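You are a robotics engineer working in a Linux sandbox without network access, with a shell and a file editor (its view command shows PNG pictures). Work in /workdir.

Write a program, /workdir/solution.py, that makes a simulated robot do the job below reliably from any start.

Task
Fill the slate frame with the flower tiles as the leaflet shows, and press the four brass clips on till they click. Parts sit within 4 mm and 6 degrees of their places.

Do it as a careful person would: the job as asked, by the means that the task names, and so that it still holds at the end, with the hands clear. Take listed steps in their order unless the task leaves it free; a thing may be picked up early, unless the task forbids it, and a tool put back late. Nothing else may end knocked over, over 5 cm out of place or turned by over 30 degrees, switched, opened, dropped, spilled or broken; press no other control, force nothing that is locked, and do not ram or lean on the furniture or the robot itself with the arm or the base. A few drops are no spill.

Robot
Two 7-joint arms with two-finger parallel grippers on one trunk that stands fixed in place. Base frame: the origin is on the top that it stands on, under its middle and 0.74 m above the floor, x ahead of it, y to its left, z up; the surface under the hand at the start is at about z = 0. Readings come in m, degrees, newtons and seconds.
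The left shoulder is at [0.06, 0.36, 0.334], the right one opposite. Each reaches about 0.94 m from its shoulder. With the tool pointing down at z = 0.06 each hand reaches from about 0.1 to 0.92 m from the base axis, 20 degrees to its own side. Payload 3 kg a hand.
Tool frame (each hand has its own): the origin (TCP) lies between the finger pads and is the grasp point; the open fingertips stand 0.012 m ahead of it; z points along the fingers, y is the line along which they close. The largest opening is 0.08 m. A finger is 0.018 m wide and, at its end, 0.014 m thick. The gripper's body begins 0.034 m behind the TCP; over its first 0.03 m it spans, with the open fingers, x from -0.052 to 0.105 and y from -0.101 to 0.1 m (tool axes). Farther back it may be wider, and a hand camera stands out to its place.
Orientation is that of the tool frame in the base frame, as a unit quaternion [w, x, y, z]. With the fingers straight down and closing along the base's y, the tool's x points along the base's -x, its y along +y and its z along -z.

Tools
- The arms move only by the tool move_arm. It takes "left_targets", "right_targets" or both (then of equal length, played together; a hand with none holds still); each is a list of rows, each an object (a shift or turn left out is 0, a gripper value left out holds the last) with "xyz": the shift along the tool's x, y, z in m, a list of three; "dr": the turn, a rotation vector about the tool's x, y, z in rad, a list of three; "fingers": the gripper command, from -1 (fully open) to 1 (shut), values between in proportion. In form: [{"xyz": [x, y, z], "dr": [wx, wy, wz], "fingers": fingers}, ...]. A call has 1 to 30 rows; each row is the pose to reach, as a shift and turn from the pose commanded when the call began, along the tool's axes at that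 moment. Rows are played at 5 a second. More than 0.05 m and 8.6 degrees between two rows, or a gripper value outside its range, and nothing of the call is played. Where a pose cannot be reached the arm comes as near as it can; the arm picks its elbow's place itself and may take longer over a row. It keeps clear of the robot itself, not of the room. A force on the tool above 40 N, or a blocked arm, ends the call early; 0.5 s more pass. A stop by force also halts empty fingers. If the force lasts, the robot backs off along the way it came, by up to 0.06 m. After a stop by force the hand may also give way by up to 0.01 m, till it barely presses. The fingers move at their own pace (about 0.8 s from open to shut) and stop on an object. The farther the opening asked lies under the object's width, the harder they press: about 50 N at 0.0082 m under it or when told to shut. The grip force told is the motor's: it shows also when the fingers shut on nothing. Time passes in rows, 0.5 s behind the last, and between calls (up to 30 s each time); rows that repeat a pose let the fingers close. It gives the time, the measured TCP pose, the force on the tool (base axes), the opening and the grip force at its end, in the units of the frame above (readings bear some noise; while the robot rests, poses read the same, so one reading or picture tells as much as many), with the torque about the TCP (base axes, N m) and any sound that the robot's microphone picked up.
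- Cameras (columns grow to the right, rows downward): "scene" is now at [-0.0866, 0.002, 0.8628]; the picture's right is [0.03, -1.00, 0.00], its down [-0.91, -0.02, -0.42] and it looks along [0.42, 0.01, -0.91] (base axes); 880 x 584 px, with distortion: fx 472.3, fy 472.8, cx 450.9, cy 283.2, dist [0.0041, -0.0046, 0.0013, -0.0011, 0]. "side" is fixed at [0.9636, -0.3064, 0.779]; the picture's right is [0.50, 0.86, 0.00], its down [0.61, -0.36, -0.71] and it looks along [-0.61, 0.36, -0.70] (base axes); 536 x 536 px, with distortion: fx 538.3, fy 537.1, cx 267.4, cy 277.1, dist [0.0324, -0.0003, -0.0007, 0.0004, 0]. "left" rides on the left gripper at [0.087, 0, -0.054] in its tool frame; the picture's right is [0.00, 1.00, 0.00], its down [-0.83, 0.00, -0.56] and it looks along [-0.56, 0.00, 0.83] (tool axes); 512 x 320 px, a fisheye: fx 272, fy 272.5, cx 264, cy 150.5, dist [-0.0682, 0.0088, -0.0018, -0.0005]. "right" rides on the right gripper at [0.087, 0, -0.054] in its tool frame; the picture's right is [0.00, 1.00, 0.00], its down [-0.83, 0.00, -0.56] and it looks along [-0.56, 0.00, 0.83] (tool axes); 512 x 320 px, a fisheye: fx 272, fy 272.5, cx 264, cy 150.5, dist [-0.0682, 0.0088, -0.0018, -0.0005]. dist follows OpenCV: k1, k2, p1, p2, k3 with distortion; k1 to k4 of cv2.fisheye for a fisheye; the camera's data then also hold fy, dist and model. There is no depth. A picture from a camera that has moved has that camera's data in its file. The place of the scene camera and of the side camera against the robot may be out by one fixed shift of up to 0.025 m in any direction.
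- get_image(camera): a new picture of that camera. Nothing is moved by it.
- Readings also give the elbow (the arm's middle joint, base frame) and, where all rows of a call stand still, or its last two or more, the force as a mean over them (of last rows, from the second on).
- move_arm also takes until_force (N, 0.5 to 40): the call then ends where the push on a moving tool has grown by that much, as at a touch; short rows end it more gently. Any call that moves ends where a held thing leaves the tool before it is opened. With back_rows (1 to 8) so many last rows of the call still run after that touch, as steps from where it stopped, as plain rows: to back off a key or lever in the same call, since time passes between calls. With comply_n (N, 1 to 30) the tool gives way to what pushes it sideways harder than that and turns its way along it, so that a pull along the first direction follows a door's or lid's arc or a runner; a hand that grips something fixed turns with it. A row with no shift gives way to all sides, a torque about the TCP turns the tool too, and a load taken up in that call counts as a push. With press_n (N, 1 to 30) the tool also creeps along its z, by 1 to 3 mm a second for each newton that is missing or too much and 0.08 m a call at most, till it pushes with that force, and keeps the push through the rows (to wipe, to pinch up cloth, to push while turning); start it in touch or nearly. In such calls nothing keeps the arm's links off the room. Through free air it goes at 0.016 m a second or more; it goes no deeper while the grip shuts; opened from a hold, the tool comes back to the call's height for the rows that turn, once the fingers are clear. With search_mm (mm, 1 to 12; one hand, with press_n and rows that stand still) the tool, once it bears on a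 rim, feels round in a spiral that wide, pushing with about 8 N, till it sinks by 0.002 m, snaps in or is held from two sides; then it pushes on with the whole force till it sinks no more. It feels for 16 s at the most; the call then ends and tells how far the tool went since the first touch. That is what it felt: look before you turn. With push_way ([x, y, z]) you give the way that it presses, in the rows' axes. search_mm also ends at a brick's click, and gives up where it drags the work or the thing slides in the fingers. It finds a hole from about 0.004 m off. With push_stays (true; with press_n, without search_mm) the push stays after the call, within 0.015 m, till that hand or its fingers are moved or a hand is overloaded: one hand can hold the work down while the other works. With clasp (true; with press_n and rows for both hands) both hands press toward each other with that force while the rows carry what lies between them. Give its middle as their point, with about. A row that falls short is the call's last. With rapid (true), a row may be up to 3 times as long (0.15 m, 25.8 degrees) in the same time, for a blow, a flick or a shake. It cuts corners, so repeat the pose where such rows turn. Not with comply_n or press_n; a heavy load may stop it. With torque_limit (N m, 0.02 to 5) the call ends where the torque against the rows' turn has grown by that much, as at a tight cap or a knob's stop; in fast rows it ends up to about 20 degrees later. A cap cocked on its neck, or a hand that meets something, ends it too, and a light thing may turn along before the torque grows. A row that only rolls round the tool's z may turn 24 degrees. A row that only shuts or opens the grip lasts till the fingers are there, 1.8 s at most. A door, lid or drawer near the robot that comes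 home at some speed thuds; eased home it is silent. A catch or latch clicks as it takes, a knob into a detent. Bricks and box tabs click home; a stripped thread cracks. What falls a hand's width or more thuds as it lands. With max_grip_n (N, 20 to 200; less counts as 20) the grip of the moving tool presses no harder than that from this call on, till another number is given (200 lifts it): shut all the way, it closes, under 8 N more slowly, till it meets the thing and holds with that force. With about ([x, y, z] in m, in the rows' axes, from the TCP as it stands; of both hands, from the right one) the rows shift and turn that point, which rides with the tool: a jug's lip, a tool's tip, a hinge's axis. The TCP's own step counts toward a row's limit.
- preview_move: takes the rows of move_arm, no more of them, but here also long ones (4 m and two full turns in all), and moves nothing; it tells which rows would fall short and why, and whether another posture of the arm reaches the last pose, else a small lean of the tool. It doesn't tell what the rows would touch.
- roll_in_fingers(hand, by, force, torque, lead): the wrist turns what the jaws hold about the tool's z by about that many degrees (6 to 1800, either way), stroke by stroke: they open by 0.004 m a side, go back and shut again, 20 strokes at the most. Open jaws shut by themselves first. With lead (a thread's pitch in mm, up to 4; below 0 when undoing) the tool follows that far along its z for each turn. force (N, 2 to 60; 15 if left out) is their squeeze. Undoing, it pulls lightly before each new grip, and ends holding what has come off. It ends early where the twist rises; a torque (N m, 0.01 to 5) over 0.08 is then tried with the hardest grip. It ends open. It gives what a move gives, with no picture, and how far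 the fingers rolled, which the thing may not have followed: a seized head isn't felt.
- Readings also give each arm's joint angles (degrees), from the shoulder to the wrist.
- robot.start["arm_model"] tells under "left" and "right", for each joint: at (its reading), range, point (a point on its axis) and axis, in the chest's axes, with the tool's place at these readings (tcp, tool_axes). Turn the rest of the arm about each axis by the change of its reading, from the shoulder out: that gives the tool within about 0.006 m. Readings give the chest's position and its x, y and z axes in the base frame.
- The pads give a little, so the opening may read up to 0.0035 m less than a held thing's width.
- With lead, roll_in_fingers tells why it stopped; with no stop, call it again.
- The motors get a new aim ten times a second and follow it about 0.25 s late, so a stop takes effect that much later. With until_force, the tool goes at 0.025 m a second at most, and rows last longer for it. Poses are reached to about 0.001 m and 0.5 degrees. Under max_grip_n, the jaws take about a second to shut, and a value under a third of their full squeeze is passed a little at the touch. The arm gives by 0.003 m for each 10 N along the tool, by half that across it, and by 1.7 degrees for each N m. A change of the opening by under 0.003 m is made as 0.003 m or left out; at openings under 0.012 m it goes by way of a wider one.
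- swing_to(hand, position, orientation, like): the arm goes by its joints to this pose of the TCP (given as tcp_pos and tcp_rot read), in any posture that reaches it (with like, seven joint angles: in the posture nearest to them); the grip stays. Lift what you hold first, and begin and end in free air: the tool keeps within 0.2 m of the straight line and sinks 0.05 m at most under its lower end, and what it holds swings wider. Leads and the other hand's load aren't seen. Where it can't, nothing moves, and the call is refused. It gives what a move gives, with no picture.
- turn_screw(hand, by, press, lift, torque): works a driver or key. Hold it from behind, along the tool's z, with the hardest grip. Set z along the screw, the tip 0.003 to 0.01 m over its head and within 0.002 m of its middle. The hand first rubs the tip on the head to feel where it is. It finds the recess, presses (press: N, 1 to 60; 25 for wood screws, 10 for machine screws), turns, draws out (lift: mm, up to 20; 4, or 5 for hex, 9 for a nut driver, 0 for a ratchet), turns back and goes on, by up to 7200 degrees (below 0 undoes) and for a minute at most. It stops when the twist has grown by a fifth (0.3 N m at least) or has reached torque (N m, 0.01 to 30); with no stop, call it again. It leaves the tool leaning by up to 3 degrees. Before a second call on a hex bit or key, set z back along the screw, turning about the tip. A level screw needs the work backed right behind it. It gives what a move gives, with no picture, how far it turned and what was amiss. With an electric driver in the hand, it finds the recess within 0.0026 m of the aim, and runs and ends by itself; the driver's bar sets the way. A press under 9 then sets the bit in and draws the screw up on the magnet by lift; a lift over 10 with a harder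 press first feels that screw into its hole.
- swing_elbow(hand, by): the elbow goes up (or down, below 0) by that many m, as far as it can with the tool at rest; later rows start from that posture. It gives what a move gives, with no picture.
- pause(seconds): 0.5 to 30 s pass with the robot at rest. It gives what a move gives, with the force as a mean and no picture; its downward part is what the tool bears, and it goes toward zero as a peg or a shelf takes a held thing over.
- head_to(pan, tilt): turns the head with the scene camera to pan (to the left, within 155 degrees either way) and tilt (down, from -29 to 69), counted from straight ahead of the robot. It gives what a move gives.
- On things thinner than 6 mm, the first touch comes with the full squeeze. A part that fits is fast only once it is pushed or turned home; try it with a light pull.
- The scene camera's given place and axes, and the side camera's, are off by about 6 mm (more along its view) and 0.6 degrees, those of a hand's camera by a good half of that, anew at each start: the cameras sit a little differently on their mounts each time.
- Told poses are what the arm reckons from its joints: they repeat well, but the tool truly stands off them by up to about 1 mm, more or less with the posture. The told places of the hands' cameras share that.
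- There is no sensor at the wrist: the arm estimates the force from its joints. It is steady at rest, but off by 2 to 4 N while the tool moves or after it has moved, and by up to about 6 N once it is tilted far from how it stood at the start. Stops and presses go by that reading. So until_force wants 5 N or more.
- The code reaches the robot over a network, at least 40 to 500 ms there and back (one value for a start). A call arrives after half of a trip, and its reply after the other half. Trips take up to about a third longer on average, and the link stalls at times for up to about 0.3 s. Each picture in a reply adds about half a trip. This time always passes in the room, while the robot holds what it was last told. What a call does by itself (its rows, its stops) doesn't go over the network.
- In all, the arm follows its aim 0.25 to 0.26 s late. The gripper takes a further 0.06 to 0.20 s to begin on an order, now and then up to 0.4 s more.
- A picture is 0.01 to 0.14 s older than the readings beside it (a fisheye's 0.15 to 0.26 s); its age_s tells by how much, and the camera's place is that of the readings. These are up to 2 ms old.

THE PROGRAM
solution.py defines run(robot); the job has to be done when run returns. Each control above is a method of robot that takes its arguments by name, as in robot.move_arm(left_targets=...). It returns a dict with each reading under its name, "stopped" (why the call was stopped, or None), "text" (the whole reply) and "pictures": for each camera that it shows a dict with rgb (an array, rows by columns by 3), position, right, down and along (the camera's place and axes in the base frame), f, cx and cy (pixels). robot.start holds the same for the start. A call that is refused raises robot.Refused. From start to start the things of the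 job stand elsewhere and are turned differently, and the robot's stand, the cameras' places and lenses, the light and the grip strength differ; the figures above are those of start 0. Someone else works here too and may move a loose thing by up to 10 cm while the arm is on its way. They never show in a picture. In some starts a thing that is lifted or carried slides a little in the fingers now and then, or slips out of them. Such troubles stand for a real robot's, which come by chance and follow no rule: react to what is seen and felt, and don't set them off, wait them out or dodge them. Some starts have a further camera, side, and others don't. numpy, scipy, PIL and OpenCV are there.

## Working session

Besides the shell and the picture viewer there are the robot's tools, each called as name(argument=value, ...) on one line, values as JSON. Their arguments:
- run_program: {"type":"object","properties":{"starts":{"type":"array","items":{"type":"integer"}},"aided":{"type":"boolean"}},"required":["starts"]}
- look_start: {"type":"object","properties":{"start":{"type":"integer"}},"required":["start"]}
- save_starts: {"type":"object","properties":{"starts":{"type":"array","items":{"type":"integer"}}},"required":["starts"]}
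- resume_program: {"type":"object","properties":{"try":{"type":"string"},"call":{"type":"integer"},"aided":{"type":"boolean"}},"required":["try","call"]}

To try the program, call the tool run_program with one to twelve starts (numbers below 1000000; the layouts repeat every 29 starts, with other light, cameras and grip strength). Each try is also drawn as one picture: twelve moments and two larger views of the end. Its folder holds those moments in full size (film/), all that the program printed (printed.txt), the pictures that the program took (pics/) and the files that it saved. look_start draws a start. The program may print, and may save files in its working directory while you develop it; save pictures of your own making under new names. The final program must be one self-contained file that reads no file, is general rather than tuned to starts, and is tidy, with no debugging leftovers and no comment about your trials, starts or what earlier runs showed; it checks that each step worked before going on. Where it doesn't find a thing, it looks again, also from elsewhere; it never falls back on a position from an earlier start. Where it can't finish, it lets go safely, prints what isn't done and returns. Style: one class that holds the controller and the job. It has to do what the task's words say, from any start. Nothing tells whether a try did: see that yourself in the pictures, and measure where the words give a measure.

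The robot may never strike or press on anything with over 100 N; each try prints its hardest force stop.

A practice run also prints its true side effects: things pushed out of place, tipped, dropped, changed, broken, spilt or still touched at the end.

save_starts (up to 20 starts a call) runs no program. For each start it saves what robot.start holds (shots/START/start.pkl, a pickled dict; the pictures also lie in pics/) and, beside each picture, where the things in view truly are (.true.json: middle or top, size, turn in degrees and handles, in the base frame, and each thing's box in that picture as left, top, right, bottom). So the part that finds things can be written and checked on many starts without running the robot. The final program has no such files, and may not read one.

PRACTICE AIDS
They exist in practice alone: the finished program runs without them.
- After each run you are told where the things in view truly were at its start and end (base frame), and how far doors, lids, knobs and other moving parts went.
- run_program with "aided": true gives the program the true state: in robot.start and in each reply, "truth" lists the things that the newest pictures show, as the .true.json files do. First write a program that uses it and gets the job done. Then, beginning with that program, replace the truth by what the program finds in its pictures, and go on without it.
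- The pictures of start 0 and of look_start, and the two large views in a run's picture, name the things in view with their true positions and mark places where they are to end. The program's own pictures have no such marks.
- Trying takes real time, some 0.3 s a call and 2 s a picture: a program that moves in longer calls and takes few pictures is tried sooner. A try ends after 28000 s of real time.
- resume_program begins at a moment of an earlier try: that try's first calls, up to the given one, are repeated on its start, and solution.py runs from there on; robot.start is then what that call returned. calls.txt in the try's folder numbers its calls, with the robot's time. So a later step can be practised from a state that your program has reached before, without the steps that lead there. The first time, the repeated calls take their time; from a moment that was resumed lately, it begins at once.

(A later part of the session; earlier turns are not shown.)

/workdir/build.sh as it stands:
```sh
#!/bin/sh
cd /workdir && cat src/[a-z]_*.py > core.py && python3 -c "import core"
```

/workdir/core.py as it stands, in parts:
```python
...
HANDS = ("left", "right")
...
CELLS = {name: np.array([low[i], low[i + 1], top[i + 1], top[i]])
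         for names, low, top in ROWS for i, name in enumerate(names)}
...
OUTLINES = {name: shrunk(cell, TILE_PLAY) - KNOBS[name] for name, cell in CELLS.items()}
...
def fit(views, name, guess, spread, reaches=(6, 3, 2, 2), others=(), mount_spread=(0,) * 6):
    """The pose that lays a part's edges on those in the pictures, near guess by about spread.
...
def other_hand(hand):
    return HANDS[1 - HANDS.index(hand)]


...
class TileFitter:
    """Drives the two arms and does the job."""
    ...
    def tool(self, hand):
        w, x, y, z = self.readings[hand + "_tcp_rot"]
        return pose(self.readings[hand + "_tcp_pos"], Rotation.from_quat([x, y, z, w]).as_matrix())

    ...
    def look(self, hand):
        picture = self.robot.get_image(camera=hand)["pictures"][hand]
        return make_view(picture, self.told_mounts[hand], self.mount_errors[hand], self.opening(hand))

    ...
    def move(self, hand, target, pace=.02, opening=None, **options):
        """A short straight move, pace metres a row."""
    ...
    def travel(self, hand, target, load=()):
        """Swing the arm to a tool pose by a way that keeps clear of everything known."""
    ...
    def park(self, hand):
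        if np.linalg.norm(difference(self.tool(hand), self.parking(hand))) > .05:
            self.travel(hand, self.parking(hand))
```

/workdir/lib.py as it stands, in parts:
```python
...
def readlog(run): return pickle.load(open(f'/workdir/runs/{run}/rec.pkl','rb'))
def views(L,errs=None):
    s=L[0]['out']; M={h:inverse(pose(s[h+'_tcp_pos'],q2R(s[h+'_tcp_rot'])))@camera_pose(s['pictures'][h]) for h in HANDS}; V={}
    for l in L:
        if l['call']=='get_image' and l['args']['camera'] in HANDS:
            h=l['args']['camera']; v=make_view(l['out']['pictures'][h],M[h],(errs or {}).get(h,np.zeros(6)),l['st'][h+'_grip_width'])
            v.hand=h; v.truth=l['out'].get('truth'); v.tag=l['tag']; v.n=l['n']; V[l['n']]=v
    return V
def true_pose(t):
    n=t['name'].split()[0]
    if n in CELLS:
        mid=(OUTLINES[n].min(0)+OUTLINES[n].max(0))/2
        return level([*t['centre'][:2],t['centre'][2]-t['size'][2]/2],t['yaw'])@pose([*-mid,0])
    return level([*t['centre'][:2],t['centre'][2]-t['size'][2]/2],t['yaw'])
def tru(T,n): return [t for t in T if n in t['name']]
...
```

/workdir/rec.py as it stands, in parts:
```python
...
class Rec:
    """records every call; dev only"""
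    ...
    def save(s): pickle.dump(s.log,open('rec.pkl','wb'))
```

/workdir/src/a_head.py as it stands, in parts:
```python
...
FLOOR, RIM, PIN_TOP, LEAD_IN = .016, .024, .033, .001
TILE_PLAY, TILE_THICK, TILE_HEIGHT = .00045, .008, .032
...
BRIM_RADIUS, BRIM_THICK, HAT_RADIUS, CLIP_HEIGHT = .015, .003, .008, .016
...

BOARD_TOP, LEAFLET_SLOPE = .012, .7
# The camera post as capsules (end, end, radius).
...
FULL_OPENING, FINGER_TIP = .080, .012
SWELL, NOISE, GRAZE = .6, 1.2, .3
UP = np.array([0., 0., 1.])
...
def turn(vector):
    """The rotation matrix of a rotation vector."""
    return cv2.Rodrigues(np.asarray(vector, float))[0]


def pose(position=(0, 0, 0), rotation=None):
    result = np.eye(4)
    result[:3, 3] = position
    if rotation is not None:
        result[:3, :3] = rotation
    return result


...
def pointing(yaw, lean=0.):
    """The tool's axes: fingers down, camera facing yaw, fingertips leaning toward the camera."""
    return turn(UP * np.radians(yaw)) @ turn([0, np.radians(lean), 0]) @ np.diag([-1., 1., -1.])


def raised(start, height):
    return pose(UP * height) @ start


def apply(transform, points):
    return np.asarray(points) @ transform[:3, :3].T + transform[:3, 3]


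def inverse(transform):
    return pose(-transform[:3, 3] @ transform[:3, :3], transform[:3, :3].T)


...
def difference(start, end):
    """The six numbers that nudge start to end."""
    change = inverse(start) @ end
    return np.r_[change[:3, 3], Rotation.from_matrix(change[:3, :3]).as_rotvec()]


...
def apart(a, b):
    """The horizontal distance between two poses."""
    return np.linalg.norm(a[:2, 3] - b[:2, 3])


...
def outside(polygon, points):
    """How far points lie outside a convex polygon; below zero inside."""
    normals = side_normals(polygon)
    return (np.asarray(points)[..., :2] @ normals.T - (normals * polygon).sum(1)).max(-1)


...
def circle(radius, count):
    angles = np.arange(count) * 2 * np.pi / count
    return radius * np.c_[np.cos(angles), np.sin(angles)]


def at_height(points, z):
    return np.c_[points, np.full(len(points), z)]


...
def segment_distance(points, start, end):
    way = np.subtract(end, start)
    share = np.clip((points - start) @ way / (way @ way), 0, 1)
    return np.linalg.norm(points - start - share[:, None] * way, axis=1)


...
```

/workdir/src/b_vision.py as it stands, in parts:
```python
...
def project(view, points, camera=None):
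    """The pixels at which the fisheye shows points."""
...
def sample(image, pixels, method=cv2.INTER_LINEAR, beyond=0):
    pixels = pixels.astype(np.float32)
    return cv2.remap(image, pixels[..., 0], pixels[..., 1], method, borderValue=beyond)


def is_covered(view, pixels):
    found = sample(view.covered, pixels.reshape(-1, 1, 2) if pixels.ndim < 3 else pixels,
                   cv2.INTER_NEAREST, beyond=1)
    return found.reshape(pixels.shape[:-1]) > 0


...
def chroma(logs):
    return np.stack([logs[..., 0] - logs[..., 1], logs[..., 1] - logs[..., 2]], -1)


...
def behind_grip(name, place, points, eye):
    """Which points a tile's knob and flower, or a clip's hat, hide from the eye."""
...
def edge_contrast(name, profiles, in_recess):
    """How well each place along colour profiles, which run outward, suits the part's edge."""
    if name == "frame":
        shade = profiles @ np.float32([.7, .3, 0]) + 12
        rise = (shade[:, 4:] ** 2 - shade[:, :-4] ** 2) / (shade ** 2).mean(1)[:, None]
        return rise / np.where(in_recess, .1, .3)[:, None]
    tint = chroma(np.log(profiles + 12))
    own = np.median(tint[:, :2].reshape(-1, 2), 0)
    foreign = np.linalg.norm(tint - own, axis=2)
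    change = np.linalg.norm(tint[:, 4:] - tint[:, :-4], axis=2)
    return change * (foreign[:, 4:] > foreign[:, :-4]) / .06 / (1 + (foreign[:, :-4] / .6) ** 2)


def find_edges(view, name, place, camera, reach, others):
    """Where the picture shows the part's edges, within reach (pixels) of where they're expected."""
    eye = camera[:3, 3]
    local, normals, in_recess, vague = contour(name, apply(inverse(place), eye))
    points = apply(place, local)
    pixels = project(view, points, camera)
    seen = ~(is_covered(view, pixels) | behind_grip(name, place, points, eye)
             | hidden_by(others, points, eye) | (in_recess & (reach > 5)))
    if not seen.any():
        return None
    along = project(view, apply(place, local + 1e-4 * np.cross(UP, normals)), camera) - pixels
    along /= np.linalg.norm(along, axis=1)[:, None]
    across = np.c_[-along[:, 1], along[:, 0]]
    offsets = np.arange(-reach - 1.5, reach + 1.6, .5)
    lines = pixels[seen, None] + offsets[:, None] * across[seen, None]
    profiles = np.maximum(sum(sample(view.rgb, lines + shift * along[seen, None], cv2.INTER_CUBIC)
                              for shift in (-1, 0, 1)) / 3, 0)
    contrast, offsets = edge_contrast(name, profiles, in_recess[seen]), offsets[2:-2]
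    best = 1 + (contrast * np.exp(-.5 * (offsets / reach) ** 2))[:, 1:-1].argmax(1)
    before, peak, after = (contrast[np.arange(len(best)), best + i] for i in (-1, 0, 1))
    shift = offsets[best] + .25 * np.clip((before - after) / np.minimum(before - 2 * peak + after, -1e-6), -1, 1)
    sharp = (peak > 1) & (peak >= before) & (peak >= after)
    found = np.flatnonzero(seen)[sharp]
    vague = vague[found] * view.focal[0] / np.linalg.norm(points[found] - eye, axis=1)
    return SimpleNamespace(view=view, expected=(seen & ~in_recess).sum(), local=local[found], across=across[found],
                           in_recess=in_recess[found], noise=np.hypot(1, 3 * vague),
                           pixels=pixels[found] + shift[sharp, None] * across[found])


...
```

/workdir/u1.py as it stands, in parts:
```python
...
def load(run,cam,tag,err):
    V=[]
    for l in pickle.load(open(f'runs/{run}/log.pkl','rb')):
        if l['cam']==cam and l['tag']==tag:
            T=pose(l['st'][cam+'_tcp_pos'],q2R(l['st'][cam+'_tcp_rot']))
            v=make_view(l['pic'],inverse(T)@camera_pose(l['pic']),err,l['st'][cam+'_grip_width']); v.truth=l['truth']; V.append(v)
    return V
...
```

```bash
cd /workdir && python3 - <<'EOF'
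p='/workdir/src/b_vision.py'; s=open(p).read()
s=s.replace('''    """How well each place along colour profiles, which run outward, suits the part's edge."""''','''    """The contrast along colour profiles, which run outward, and how well it suits the part."""''')
s=s.replace("return rise / np.where(in_recess, .1, .3)[:, None]","return rise / np.where(in_recess, .1, .3)[:, None], np.ones_like(rise)")
s=s.replace("return change * (foreign[:, 4:] > foreign[:, :-4]) / .06 / (1 + (foreign[:, :-4] / .6) ** 2)","return change / .05, (foreign[:, 4:] > foreign[:, :-4]) / (1 + (foreign[:, :-4] / .6) ** 2)")
a=s.index("    contrast, offsets = edge_contrast"); b=s.index("    found = np.flatnonzero(seen)")
s=s[:a]+'''    contrast, suits = edge_contrast(name, profiles, in_recess[seen])
    before, peak, after, offsets = contrast[:, :-2], contrast[:, 1:-1], contrast[:, 2:], offsets[3:-3]
    score = ((peak > 1) & (peak >= before) & (peak >= after)) * peak * suits[:, 1:-1] * np.exp(-.5 * (offsets / reach) ** 2)
    shifts = offsets + .25 * (before - after) / np.minimum(before - 2 * peak + after, -1e-6)
    shift, sharp = shifts[np.arange(len(score)), score.argmax(1)], score.max(1) > 0
'''+s[b:]
s=s.replace("offsets = np.arange(-reach - 1.5, reach + 1.6, .5)","offsets = np.arange(-reach - 2, reach + 2.1, .5)")
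open(p,'w').write(s)
EOF
./build.sh; python3 u5.py | cut -c1-170; python3 -c "
import json
S={}
for s in range(29):
    for t in json.load(open(f'/workdir/shots/{s}/pics/000_scene.true.json'))['things']:
        if 'flower' in t['name']: S.setdefault(t['name'],set()).add(tuple(t['size']))
print(S)"
```

```text
013_start1 left sup 0.85 sw -0.59 F [-0.04 -0.81  0.02  0.05  1.03  0.05] xyz [-0.26  0.29  0.31  1.25] [-0.54 -0.28 -0.01  0.36] [-0.04 -0.05 -0.19 -0.41]
013_start1 right sup 0.87 sw -1.00 F [ 0.71  0.29  0.04 -0.41  1.08 -0.17] xyz [-0.03 -0.08 -0.86 -0.78] [-0.25  0.16 -0.21 -0.19] [-0.51 -0.68 -0.41 -0.21]
013_start2 left sup 0.77 sw 0.11 F [ 1.34 -0.08 -0.05  0.01  0.43 -0.21] xyz [ 0.1   0.08 -0.24  0.02] [-0.09 -0.35 -1.43 -1.04] [-0.17 -0.03  0.03  0.42]
013_start2 right sup 0.73 sw 0.52 F [ 0.7   0.62 -0.01 -0.05 -0.04 -0.18] xyz [ 1.05 -0.06 -1.05 -0.51] [-0.02  0.12  0.23 -0.19] [0.08 0.33 0.72 0.61]
013_start4 left sup 0.98 sw -0.29 F [ 0.25  0.61 -0.04  0.01  0.2  -0.24] xyz [-0.4  -0.73 -0.61 -0.7 ] [-0.23  0.48  0.76  1.25] [-0.08 -0.1   0.22  0.23]
013_start4 right sup 0.98 sw -0.50 F [ 0.01 -0.03  0.02  0.02  0.17  0.12] xyz [-0.24 -0.36 -0.1   0.03] [0.   0.5  0.19 0.56] [-0.07 -0.04 -0.23 -0.42]
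013_start24 left sup 0.91 sw -0.64 F [-0.4   2.01  1.79  7.16 -0.09 -0.54] xyz [-0.17  0.18  0.53  0.44] [ 0.18 -0.09 -0.   -0.39] [-0.32 -0.34 -0.29 -0.33]
013_start24 right sup 0.81 sw -0.46 F [ 1.17  1.87  1.81  7.67 -0.67 -0.32] xyz [-0.35 -0.92 -0.71 -0.5 ] [ 1.61  0.18 -1.01 -1.51] [ 0.03 -0.13  0.13  0.25]
0 
 mean [ 0.64 -0.06 -0.06  0.07 -0.47  0.88  0.17 -0.08  0.07 -0.44  1.06  0.19 -0.16  0.17 -0.52] 
 sd   [0.97 0.76 0.1  0.68 0.59 0.99 1.01 0.17 0.67 0.66 1.21 0.98 0.3  0.53 0.72] 0.93 
 joint [0.63 0.1  0.01 1.91] [1.17 0.88 1.96 1.15]
013_start1 teal [-0.99  1.34  0.12] [-1.06  0.76 -0.35] [ 0.2  -0.85 -0.  ] [-0.92 -0.67 -0.97] [1.   0.82 0.88] [ 0.75 -0.78 -1.73  1.51]
013_start1 orange [-0.14 -0.28 -0.36] [-0.62 -0.39 -0.59] [ 0.11 -0.15  0.18] [-0.6  -0.97 -1.04] [0.99 0.99 0.99] [ 1.01 -0.54 -2.09  0.38]
013_start1 purple [-0.99 -0.46 -0.61] [0.26 0.09 0.07] [-0.51 -0.57 -0.51] [-0.12 -0.88 -1.05] [1. 1. 1.] [ 0.59  0.08 -1.96  0.71]
013_start1 blue [-0.66 -0.63 -0.59] [-0.43 -0.33 -0.5 ] [0.06 0.19 0.07] [-0.98 -1.16 -1.33] [0.97 1.   1.  ] [ 0.06 -0.47 -1.56  1.53]
013_start2 teal [0.74 1.22 1.72] [1.04 1.05 0.96] [-0.1   0.09  0.35] [-0.59 -0.51 -0.46] [1. 1. 1.] [0.21 1.1  1.34 1.36]
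013_start2 orange [-0.63  0.47  0.46] [-0.72 -0.83  0.56] [-0.63 -0.59 -0.48] [0.2  0.31 0.09] [0.98 0.95 0.89] [-0.52 -0.53  1.38  2.1 ]
013_start2 purple [1.2  1.23 1.71] [0.3  0.51 0.65] [0.64 0.86 0.43] [-0.12 -0.07 -0.  ] [0.89 0.91 1.  ] [0.3  0.4  1.21 2.2 ]
013_start2 yellow [-2.42 -0.21  0.24] [-0.09  0.03 -0.28] [0.79 1.11 1.78] [0.98 1.05 0.67] [0.98 0.84 0.68] [-3.05 -0.02  4.37  5.38]
013_start2 blue [0.1  0.25 1.11] [-0.06 -0.89  0.46] [-0.06 -0.03 -0.21] [-0.1  -0.12 -0.44] [1.   1.   0.95] [0.01 0.24 1.24 1.67]
013_start4 teal [-0.16 -0.59 -0.43] [0.19 0.24 0.53] [-0.27  0.1   0.18] [-1.26 -1.39 -1.79] [0.97 1.   1.  ] [ 0.9   0.3  -2.74  1.14]
013_start4 orange [-0.17  2.26  0.44] [-0.9  -1.79 -1.26] [0.41 0.57 0.28] [-0.64 -0.13 -0.73] [1.   0.89 0.97] [ 0.8  -0.92 -1.    1.01]
013_start4 yellow [0.87 1.03 0.52] [1.71 1.59 1.29] [ 0.18 -0.11  0.04] [-0.26 -0.43 -0.96] [1.   0.95 0.99] [ 2.41  1.43 -2.8   1.57]
013_start4 blue [0.32 1.05 1.32] [-1.55 -1.67 -1.25] [ 0.17 -0.11 -0.11] [-0.43 -0.3  -0.74] [1.  1.  0.9] [ 0.8  -1.29  0.28  1.25]
013_start24 teal [2.63 1.41 2.12] [-1.08 -0.85 -0.96] [0.81 0.64 0.66] [ 0.24 -0.29 -0.38] [0.86 1.   1.  ] [ 1.75 -0.87 -0.2   2.19]
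013_start24 orange [1.68 1.6  2.84] [-0.11  2.55  1.61] [-0.68 -0.8  -0.43] [-0.27  0.59 -0.03] [0.86 0.78 0.93] [1.95 1.58 0.24 1.2 ]
013_start24 purple [1.13 2.48 2.85] [0.75 1.16 0.62] [1.56 1.57 1.2 ] [ 0.    0.18 -0.11] [0.93 0.97 0.82] [0.39 1.37 2.59 4.21]
013_start24 yellow [0.15 1.1  2.26] [-0.09  0.34  1.1 ] [-0.02  0.15 -0.05] [0.14 0.42 0.42] [0.98 1.   0.92] [0.76 0.6  1.99 3.41]
013_start24 blue [-0.16 -0.32  0.73] [-0.37 -0.63  0.1 ] [-0.21 -0.13 -0.1 ] [-0.19 -0.06 -0.15] [1. 1. 1.] [-0.9  -0.23  1.78  2.34]
0.3 
 mean [ 0.14 -0.16 -0.04  0.14 -0.27  0.72  0.05 -0.04  0.11 -0.25  0.91  0.15 -0.15  0.18 -0.5 ] 
 sd   [1.11 0.78 0.08 0.54 0.51 0.95 1.09 0.16 0.63 0.61 1.1  0.83 0.25 0.56 0.62] 0.95 
 joint [0.46 0.08 0.13 1.95] [1.16 0.85 1.96 1.22]
0.45 
 mean [-0.42 -0.12 -0.03  0.09 -0.15 -0.03  0.02 -0.02  0.04 -0.07  0.83  0.08 -0.13  0.17 -0.43] 
 sd   [0.73 0.88 0.08 0.4  0.52 1.1  1.04 0.15 0.49 0.54 1.08 0.87 0.26 0.59 0.64] 0.97 
 joint [0.24 0.04 0.13 2.07] [1.1  0.84 1.79 1.17]
{'green flower tile': {(0.062, 0.063, 0.032)}, 'yellow flower tile': {(0.074, 0.063, 0.029)}, 'blue flower tile': {(0.068, 0.062, 0.032)}, 'pink flower tile': {(0.062, 0.062, 0.029)}, 'red flower tile': {(0.062, 0.064, 0.029)}, 'teal flower tile': {(0.07, 0.063, 0.032)}, 'orange flower tile': {(0.068, 0.063, 0.029)}, 'purple flower tile': {(0.061, 0.057, 0.032)}}
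```

```bash
cd /workdir && sed -i 's/SWELL, NOISE, GRAZE = .6, 1.2, .3/SWELL, NOISE, GRAZE = .6, 1.2, .45/' src/a_head.py && ./build.sh
cat > u7.py <<'EOF'
from lib import *
I=[]
for run in('013_start1','013_start2','013_start24'):
    V=views(readlog(run)); I.append(np.hstack([v.rgb[:,:,::-1] for v in V.values() if v.tag.startswith('survey')]))
cv2.imwrite('v/a.png',np.vstack(I).astype('u1'))
EOF
python3 u7.py
```

```text
(no output)
```

View /workdir/v/a.png

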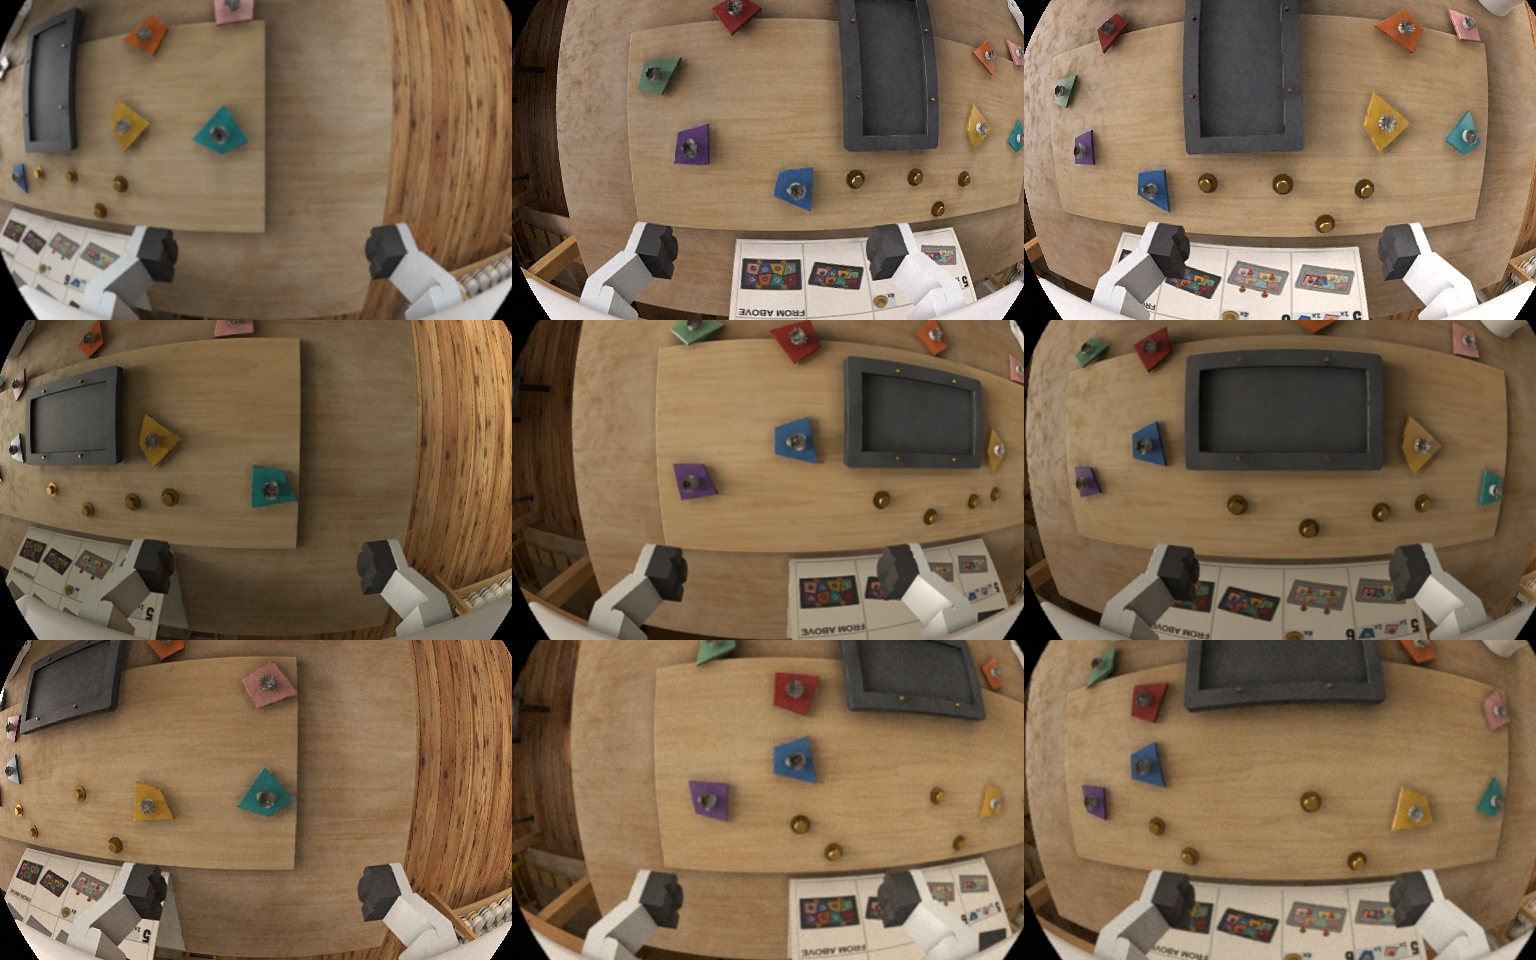

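```bash
cd /workdir && cat > u8.py <<'EOF'
from lib import *
S={}
for run in('013_start1','013_start2','013_start4','013_start24'):
    V=views(readlog(run)); ref={}
    for h in HANDS:
        W=[]
        for v in V.values():
            if v.hand!=h: continue
            X,Y=np.meshgrid(np.arange(.23,.5,.004),np.arange(-.45,.3,.004)); P=np.dstack([X,Y,0*X+.012]); u=project(v,P); ok=~is_covered(v,u)
            F=true_pose(tru(readlog(run)[0]['out']['truth'],'slate')[0]) if not W else F
            ok&=outside(OUTLINES['frame'],apply(inverse(F),P))>.03
            d=v.camera[:3,3]-P; ok&=d[...,2]>.7*np.linalg.norm(d,axis=2)
            l=np.log(sample(v.rgb,u)[ok]+12); W.append(np.r_[np.median(chroma(l),0),np.median(l.mean(1))] if ok.sum()>50 else [np.nan]*3)
            if h not in ref: ref[h]=W[-1]
            for t in v.truth:
                n=t['name'].split()[0]; n={'slate':'frame','brass':'clip'}.get(n,n)
                if n not in OUTLINES: continue
                T=true_pose(t); p=at_height(OUTLINES[n]*(.7 if n!='clip' else .4),.008 if n!='frame' else .016); p=np.vstack([p,(p+np.roll(p,1,0))/2]); p=apply(T,p); d=v.camera[:3,3]-T[:3,3]
                u=project(v,p); ok=~is_covered(v,u)
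                if n in CELLS: ok&=~behind_grip(n,T,p,v.camera[:3,3])
                if ok.sum()>3 and d[2]>.72*np.linalg.norm(d):
                    l=np.log(sample(v.rgb,u[:,None])[ok,0]+12); S.setdefault(n,[]).append(np.r_[np.median(chroma(l),0),np.median(l.mean(1))]-np.r_[ref[h][:2],W[-1][2]])
        print(run,h,ref[h],np.nanmean(W,0),np.nanstd(W,0))
im=np.full((800,1000,3),255,'u1'); C=dict(red=(0,0,200),teal=(150,150,0),orange=(0,120,255),purple=(160,0,120),green=(60,180,60),yellow=(0,200,220),blue=(220,60,0),pink=(190,150,255),frame=(0,0,0),clip=(0,70,100))
for n,a in S.items():
    a=np.array(a); print(n,len(a),np.nanmedian(a,0),np.nanstd(a,0),np.nanpercentile(a[:,2],[3,97]))
    for p in a: cv2.circle(im,(int(550+p[0]*400),int(400-p[1]*400)),3,C[n],-1)
cv2.drawMarker(im,(550,400),(0,0,0)); cv2.imwrite('v/a.png',im)
EOF
python3 u8.py
```

```text
013_start1 left [0.14 0.25 4.85] [0.14 0.23 4.84] [0.01 0.01 0.08]
013_start1 right [0.18 0.26 4.91] [0.2  0.26 4.85] [0.06 0.05 0.11]
013_start2 left [0.18 0.33 4.64] [0.18 0.34 4.61] [0.   0.01 0.1 ]
013_start2 right [0.2  0.34 4.89] [0.2  0.33 4.7 ] [0.03 0.04 0.11]
013_start4 left [0.17 0.28 4.77] [0.17 0.28 4.75] [0.   0.01 0.05]
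013_start4 right [0.21 0.32 4.81] [0.22 0.31 4.77] [0.03 0.04 0.08]
013_start24 left [0.21 0.31 4.88] [0.21 0.31 4.91] [0.01 0.03 0.04]
013_start24 right [0.21 0.34 4.94] [0.21 0.35 4.86] [0.01 0.01 0.09]
yellow 28 [ 0.09  0.52 -0.21] [0.01 0.12 0.09] [-0.29  0.02]
pink 10 [ 0.13 -0.23  0.1 ] [0.05 0.02 0.15] [-0.13  0.33]
teal 18 [-0.89 -0.26 -0.46] [0.1  0.01 0.12] [-0.6  -0.17]
orange 30 [ 0.43  0.32 -0.39] [0.03 0.09 0.11] [-0.56 -0.17]
clip 66 [ 0.11  0.4  -0.51] [0.03 0.07 0.18] [-0.88 -0.16]
frame 71 [-0.16 -0.28 -0.77] [0.01 0.01 0.15] [-1.06 -0.62]
blue 29 [-0.51 -0.58 -0.37] [0.05 0.02 0.13] [-0.46  0.03]
green 4 [-0.38 -0.07 -0.17] [0.01 0.   0.05] [-0.28 -0.17]
red 10 [ 0.64 -0.22 -0.69] [0.04 0.01 0.08] [-0.79 -0.54]
purple 14 [ 0.12 -0.7  -0.36] [0.01 0.02 0.04] [-0.43 -0.31]
```

View /workdir/v/a.png

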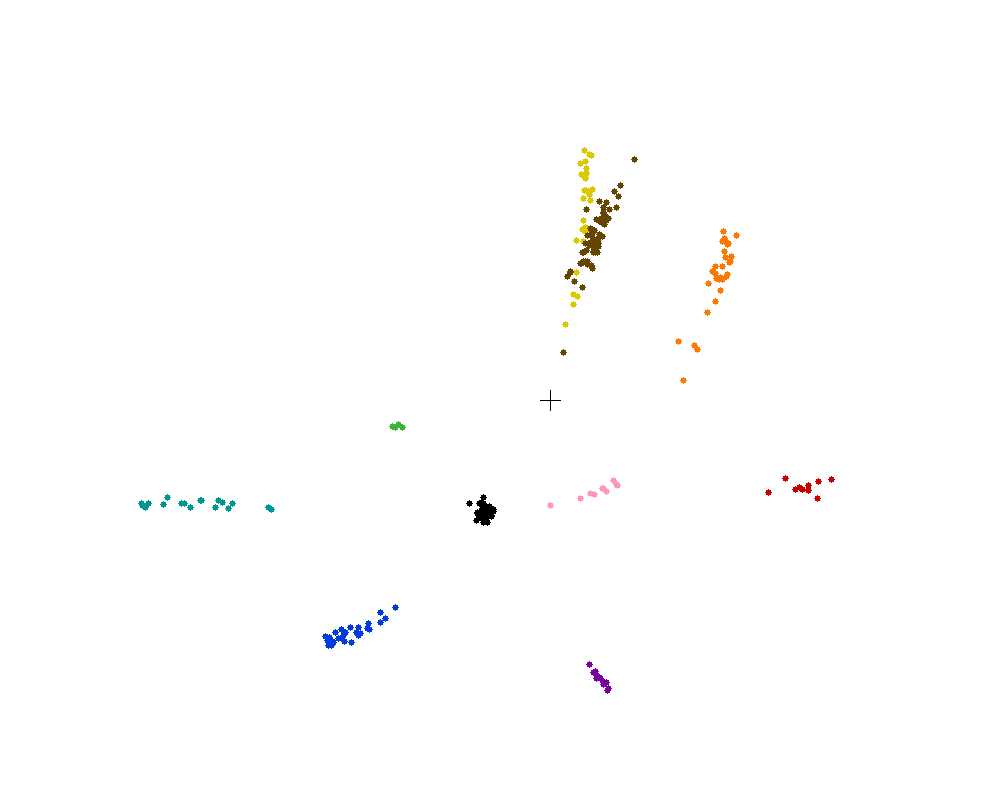

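```bash
cd /workdir && python3 - <<'EOF'
p='/workdir/src/a_head.py'; s=open(p).read()
s=s.replace("BOARD_TOP, LEAFLET_SLOPE","""# Each surface's log(R/G), log(G/B) less the wood's, from washed out by glare to full.
TINTS = {"wood": ((-.02, -.08), (.04, .07)), "grey": ((-.16, -.28), (-.13, -.23)),
         "red": ((.45, -.24), (.72, -.20)), "pink": ((.02, -.26), (.20, -.20)),
         "orange": ((.30, .03), (.47, .42)), "yellow": ((.04, .24), (.14, .62)),
         "teal": ((-.60, -.27), (-1.03, -.25)), "green": ((-.30, -.11), (-.42, -.05)),
         "blue": ((-.35, -.48), (-.57, -.62)), "purple": ((.03, -.55), (.15, -.73))}

BOARD_TOP, LEAFLET_SLOPE""")
open(p,'w').write(s)
EOF
cat > src/bb_find.py <<'EOF'


# ---------------------------------------------------------------------------------- finding parts

def top_view(view, size=560):
    """The picture laid flat on the plane of the tiles' tops, out to 50 degrees from the plumb line."""
    eye = view.camera[:3, 3]
    step = 2.4 * (eye[2] - MAP_HEIGHT) / size
    places = eye[:2] + step * (np.dstack(np.indices((size, size))) - size / 2)
    pixels = project(view, np.dstack([places, np.full((size, size), MAP_HEIGHT)]))
    seen = ~is_covered(view, pixels) & (np.linalg.norm(places - eye[:2], axis=2) < step * (size / 2 - 2))
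    logs = np.log(sample(cv2.GaussianBlur(view.rgb, (0, 0), .8), pixels) + 12)
    return SimpleNamespace(eye=eye, step=step, places=places, seen=seen, tint=chroma(logs), shade=logs.mean(2))


def wood_tint(flat):
    """The tint of the board, which fills most of what lies under the camera."""
    near = flat.seen & (np.linalg.norm(flat.places - flat.eye[:2], axis=2) < .4 * flat.eye[2])
    tints = flat.tint[near]
    return np.median(tints[tints.sum(1) > np.percentile(tints.sum(1), 80) - .2], 0)


def surfaces(flat, wood):
    """A mask for each surface in a top view."""
    tints = flat.tint[flat.seen] - wood
    nearest = np.full(flat.seen.shape, -1)
    nearest[flat.seen] = np.argmin([segment_distance(tints, *np.float32(ends)) for ends in TINTS.values()], 0)
    masks = {name: nearest == i for i, name in enumerate(TINTS)}
    bright = flat.shade - np.median(flat.shade[masks["wood"]] if masks["wood"].any() else flat.shade)
    masks["frame"], masks["paper"] = masks["grey"] & (bright < -.3), masks["grey"] & (bright > -.15)
    masks["clip"] = masks["yellow"]
    return masks


def morph(flat, mask, operation, width):
    size = 2 * int(width / flat.step / 2) + 1
    return cv2.morphologyEx(mask.astype(np.uint8), operation, cv2.getStructuringElement(cv2.MORPH_ELLIPSE, (size, size)))


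def resting_ways(name):
    """The ways in which a part may lie: rotations, heights of its origin, and how unusual each is."""
    if name == "clip":
        rests = [((0, 0), z, 0.) for z in (BOARD_TOP, 0., BOARD_TOP + RIM)]
    elif name == "frame":
        rests = [((0, 0), BOARD_TOP, 0.)] + [(.13 * way, BOARD_TOP, .001) for way in circle(1, 4)]
    else:
        rests = [((0, 0), z, 0.) for z in (BOARD_TOP, 0., BOARD_TOP + FLOOR)]
        rests += [(tilt * way, z, .002 * tilt) for tilt, z in ((.18, .007), (.36, .011)) for way in circle(1, 12)]
    yaws = {"clip": [0], "frame": range(0, 180, 2)}.get(name, range(0, 360, 5))
    return [np.array(column) for column in zip(*(
        (turn([*tilt, 0]) @ turn(UP * np.radians(yaw)), z, odd) for tilt, z, odd in rests for yaw in yaws))]


def likely_poses(name, flat, rim, sure):
    """Poses, best first and with their misfits, that explain how far a blob's rim reaches each way."""
    rotations, heights, odd = RESTS[name if name in RESTS else "tile"]
    thick = {"frame": RIM, "clip": BRIM_THICK}.get(name, TILE_THICK)
    body = np.vstack([at_height(OUTLINES[name], z) for z in (0, thick)]
                     + [at_height(circle(HAT_RADIUS, 12), CLIP_HEIGHT)] * (name == "clip"))
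    ways = circle(1, 36)
    reach = rim @ ways.T
    valid = reach[sure].max(0, initial=-9) > reach.max(0) - flat.step / 2
    valid &= reach[~sure].max(0, initial=-9) < reach.max(0) - flat.step / 2
    if valid.sum() < 20:
        return []
    ways, reach, eye = ways[valid], reach.max(0)[valid], flat.eye
    scale = ((eye[2] - heights) / (eye[2] - MAP_HEIGHT))[:, None]
    origins = eye[:2] + ((rim.min(0) + rim.max(0)) / 2 - eye[:2]) * scale
    turned = body @ rotations.transpose(0, 2, 1)
    solver = np.linalg.pinv(ways)
    for _ in range(3):
        shrink = (eye[2] - MAP_HEIGHT) / (eye[2] - heights[:, None] - turned[..., 2])
        shadow = eye[:2] + (turned[..., :2] + origins[:, None] - eye[:2]) * shrink[..., None]
        errors = reach + flat.step / 2 - (shadow @ ways.T).max(1)
        origins = origins + errors @ solver.T * scale
    errors -= np.clip(np.median(errors, 1), -flat.step, flat.step)[:, None]
    misfits = np.abs(errors).mean(1) + odd
    poses = []
    for i in np.argsort(misfits)[:200]:
        place = pose([*origins[i], heights[i]], rotations[i])
        if all(np.linalg.norm(difference(place, other)[3:]) > .5 for other, _ in poses):
            poses.append((place, misfits[i]))
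    return poses[:4]


def sightings(flat, masks, name):
    """Where a top view seems to show a part: for each blob its likely poses, best blob first."""
    area = cv2.contourArea(OUTLINES[name].astype(np.float32))
    mask = morph(flat, masks[name], cv2.MORPH_OPEN, .009 if name == "frame" else .004)
    versions = [mask, morph(flat, mask, cv2.MORPH_CLOSE, .04 if name == "frame" else .012)]
    unsure = morph(flat, ~flat.seen, cv2.MORPH_DILATE, 5 * flat.step) > 0
    found = []
    for version in versions:
        for outline in cv2.findContours(version, cv2.RETR_EXTERNAL, cv2.CHAIN_APPROX_NONE)[0]:
            if .45 < cv2.contourArea(cv2.convexHull(outline)) * flat.step ** 2 / area < 2.2:
                columns, rows = outline[:, 0].T
                found.append(likely_poses(name, flat, flat.places[rows, columns], ~unsure[rows, columns]))
    distinct = []
    for poses in sorted(filter(None, found), key=lambda poses: poses[0][1]):
        if all(apart(poses[0][0], other[0][0]) > .02 for other in distinct):
            distinct.append(poses)
    return distinct


def leaflet_foot(flat, masks):
    """How far ahead the leaflet's foot is at each place where a top view shows it."""
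    paper = morph(flat, morph(flat, masks["paper"], cv2.MORPH_CLOSE, .02), cv2.MORPH_OPEN, .035)
    paper &= flat.places[..., 0] > flat.eye[0] + .1
    nearest = flat.places[paper.argmax(0)[paper.any(0)], 0, 0]
    return flat.eye[0] + (nearest - flat.eye[0]) * flat.eye[2] / (flat.eye[2] - MAP_HEIGHT)


RESTS = {name: resting_ways(name) for name in ("frame", "tile", "clip")}
EOF
sed -i 's/^BOARD_TOP, LEAFLET_SLOPE = .012, .7/BOARD_TOP, MAP_HEIGHT, LEAFLET_SLOPE = .012, .02, .7/' src/a_head.py
sed -i 's/\[a-z\]_\*/[a-z]*_*/' build.sh; export LC_ALL=C; sed -i 's/^cd \/workdir/export LC_ALL=C; cd \/workdir/' build.sh; ./build.sh
cat > solution.py <<'EOF'
import sys; sys.path.insert(0,'/workdir')
from lib import *
from rec import Rec
def run(robot):
    r=Rec(robot)
    try: go(r)
    finally: r.save()
def go(r):
    f=TileFitter(r)
    for h in HANDS: f.move(h,raised(f.tool(h),max(0,.34-f.tool(h)[2,3])),.04)
    r.tag='survey'
    f.park('right')
    for h,s in(('left',1),('right',-1)):
        f.park(other_hand(h))
        for y in(.39,.13):
            f.travel(h,pose([.37,y*s,.30],pointing(0,32))); f.look(h)
EOF
```

```text
(no output)
```

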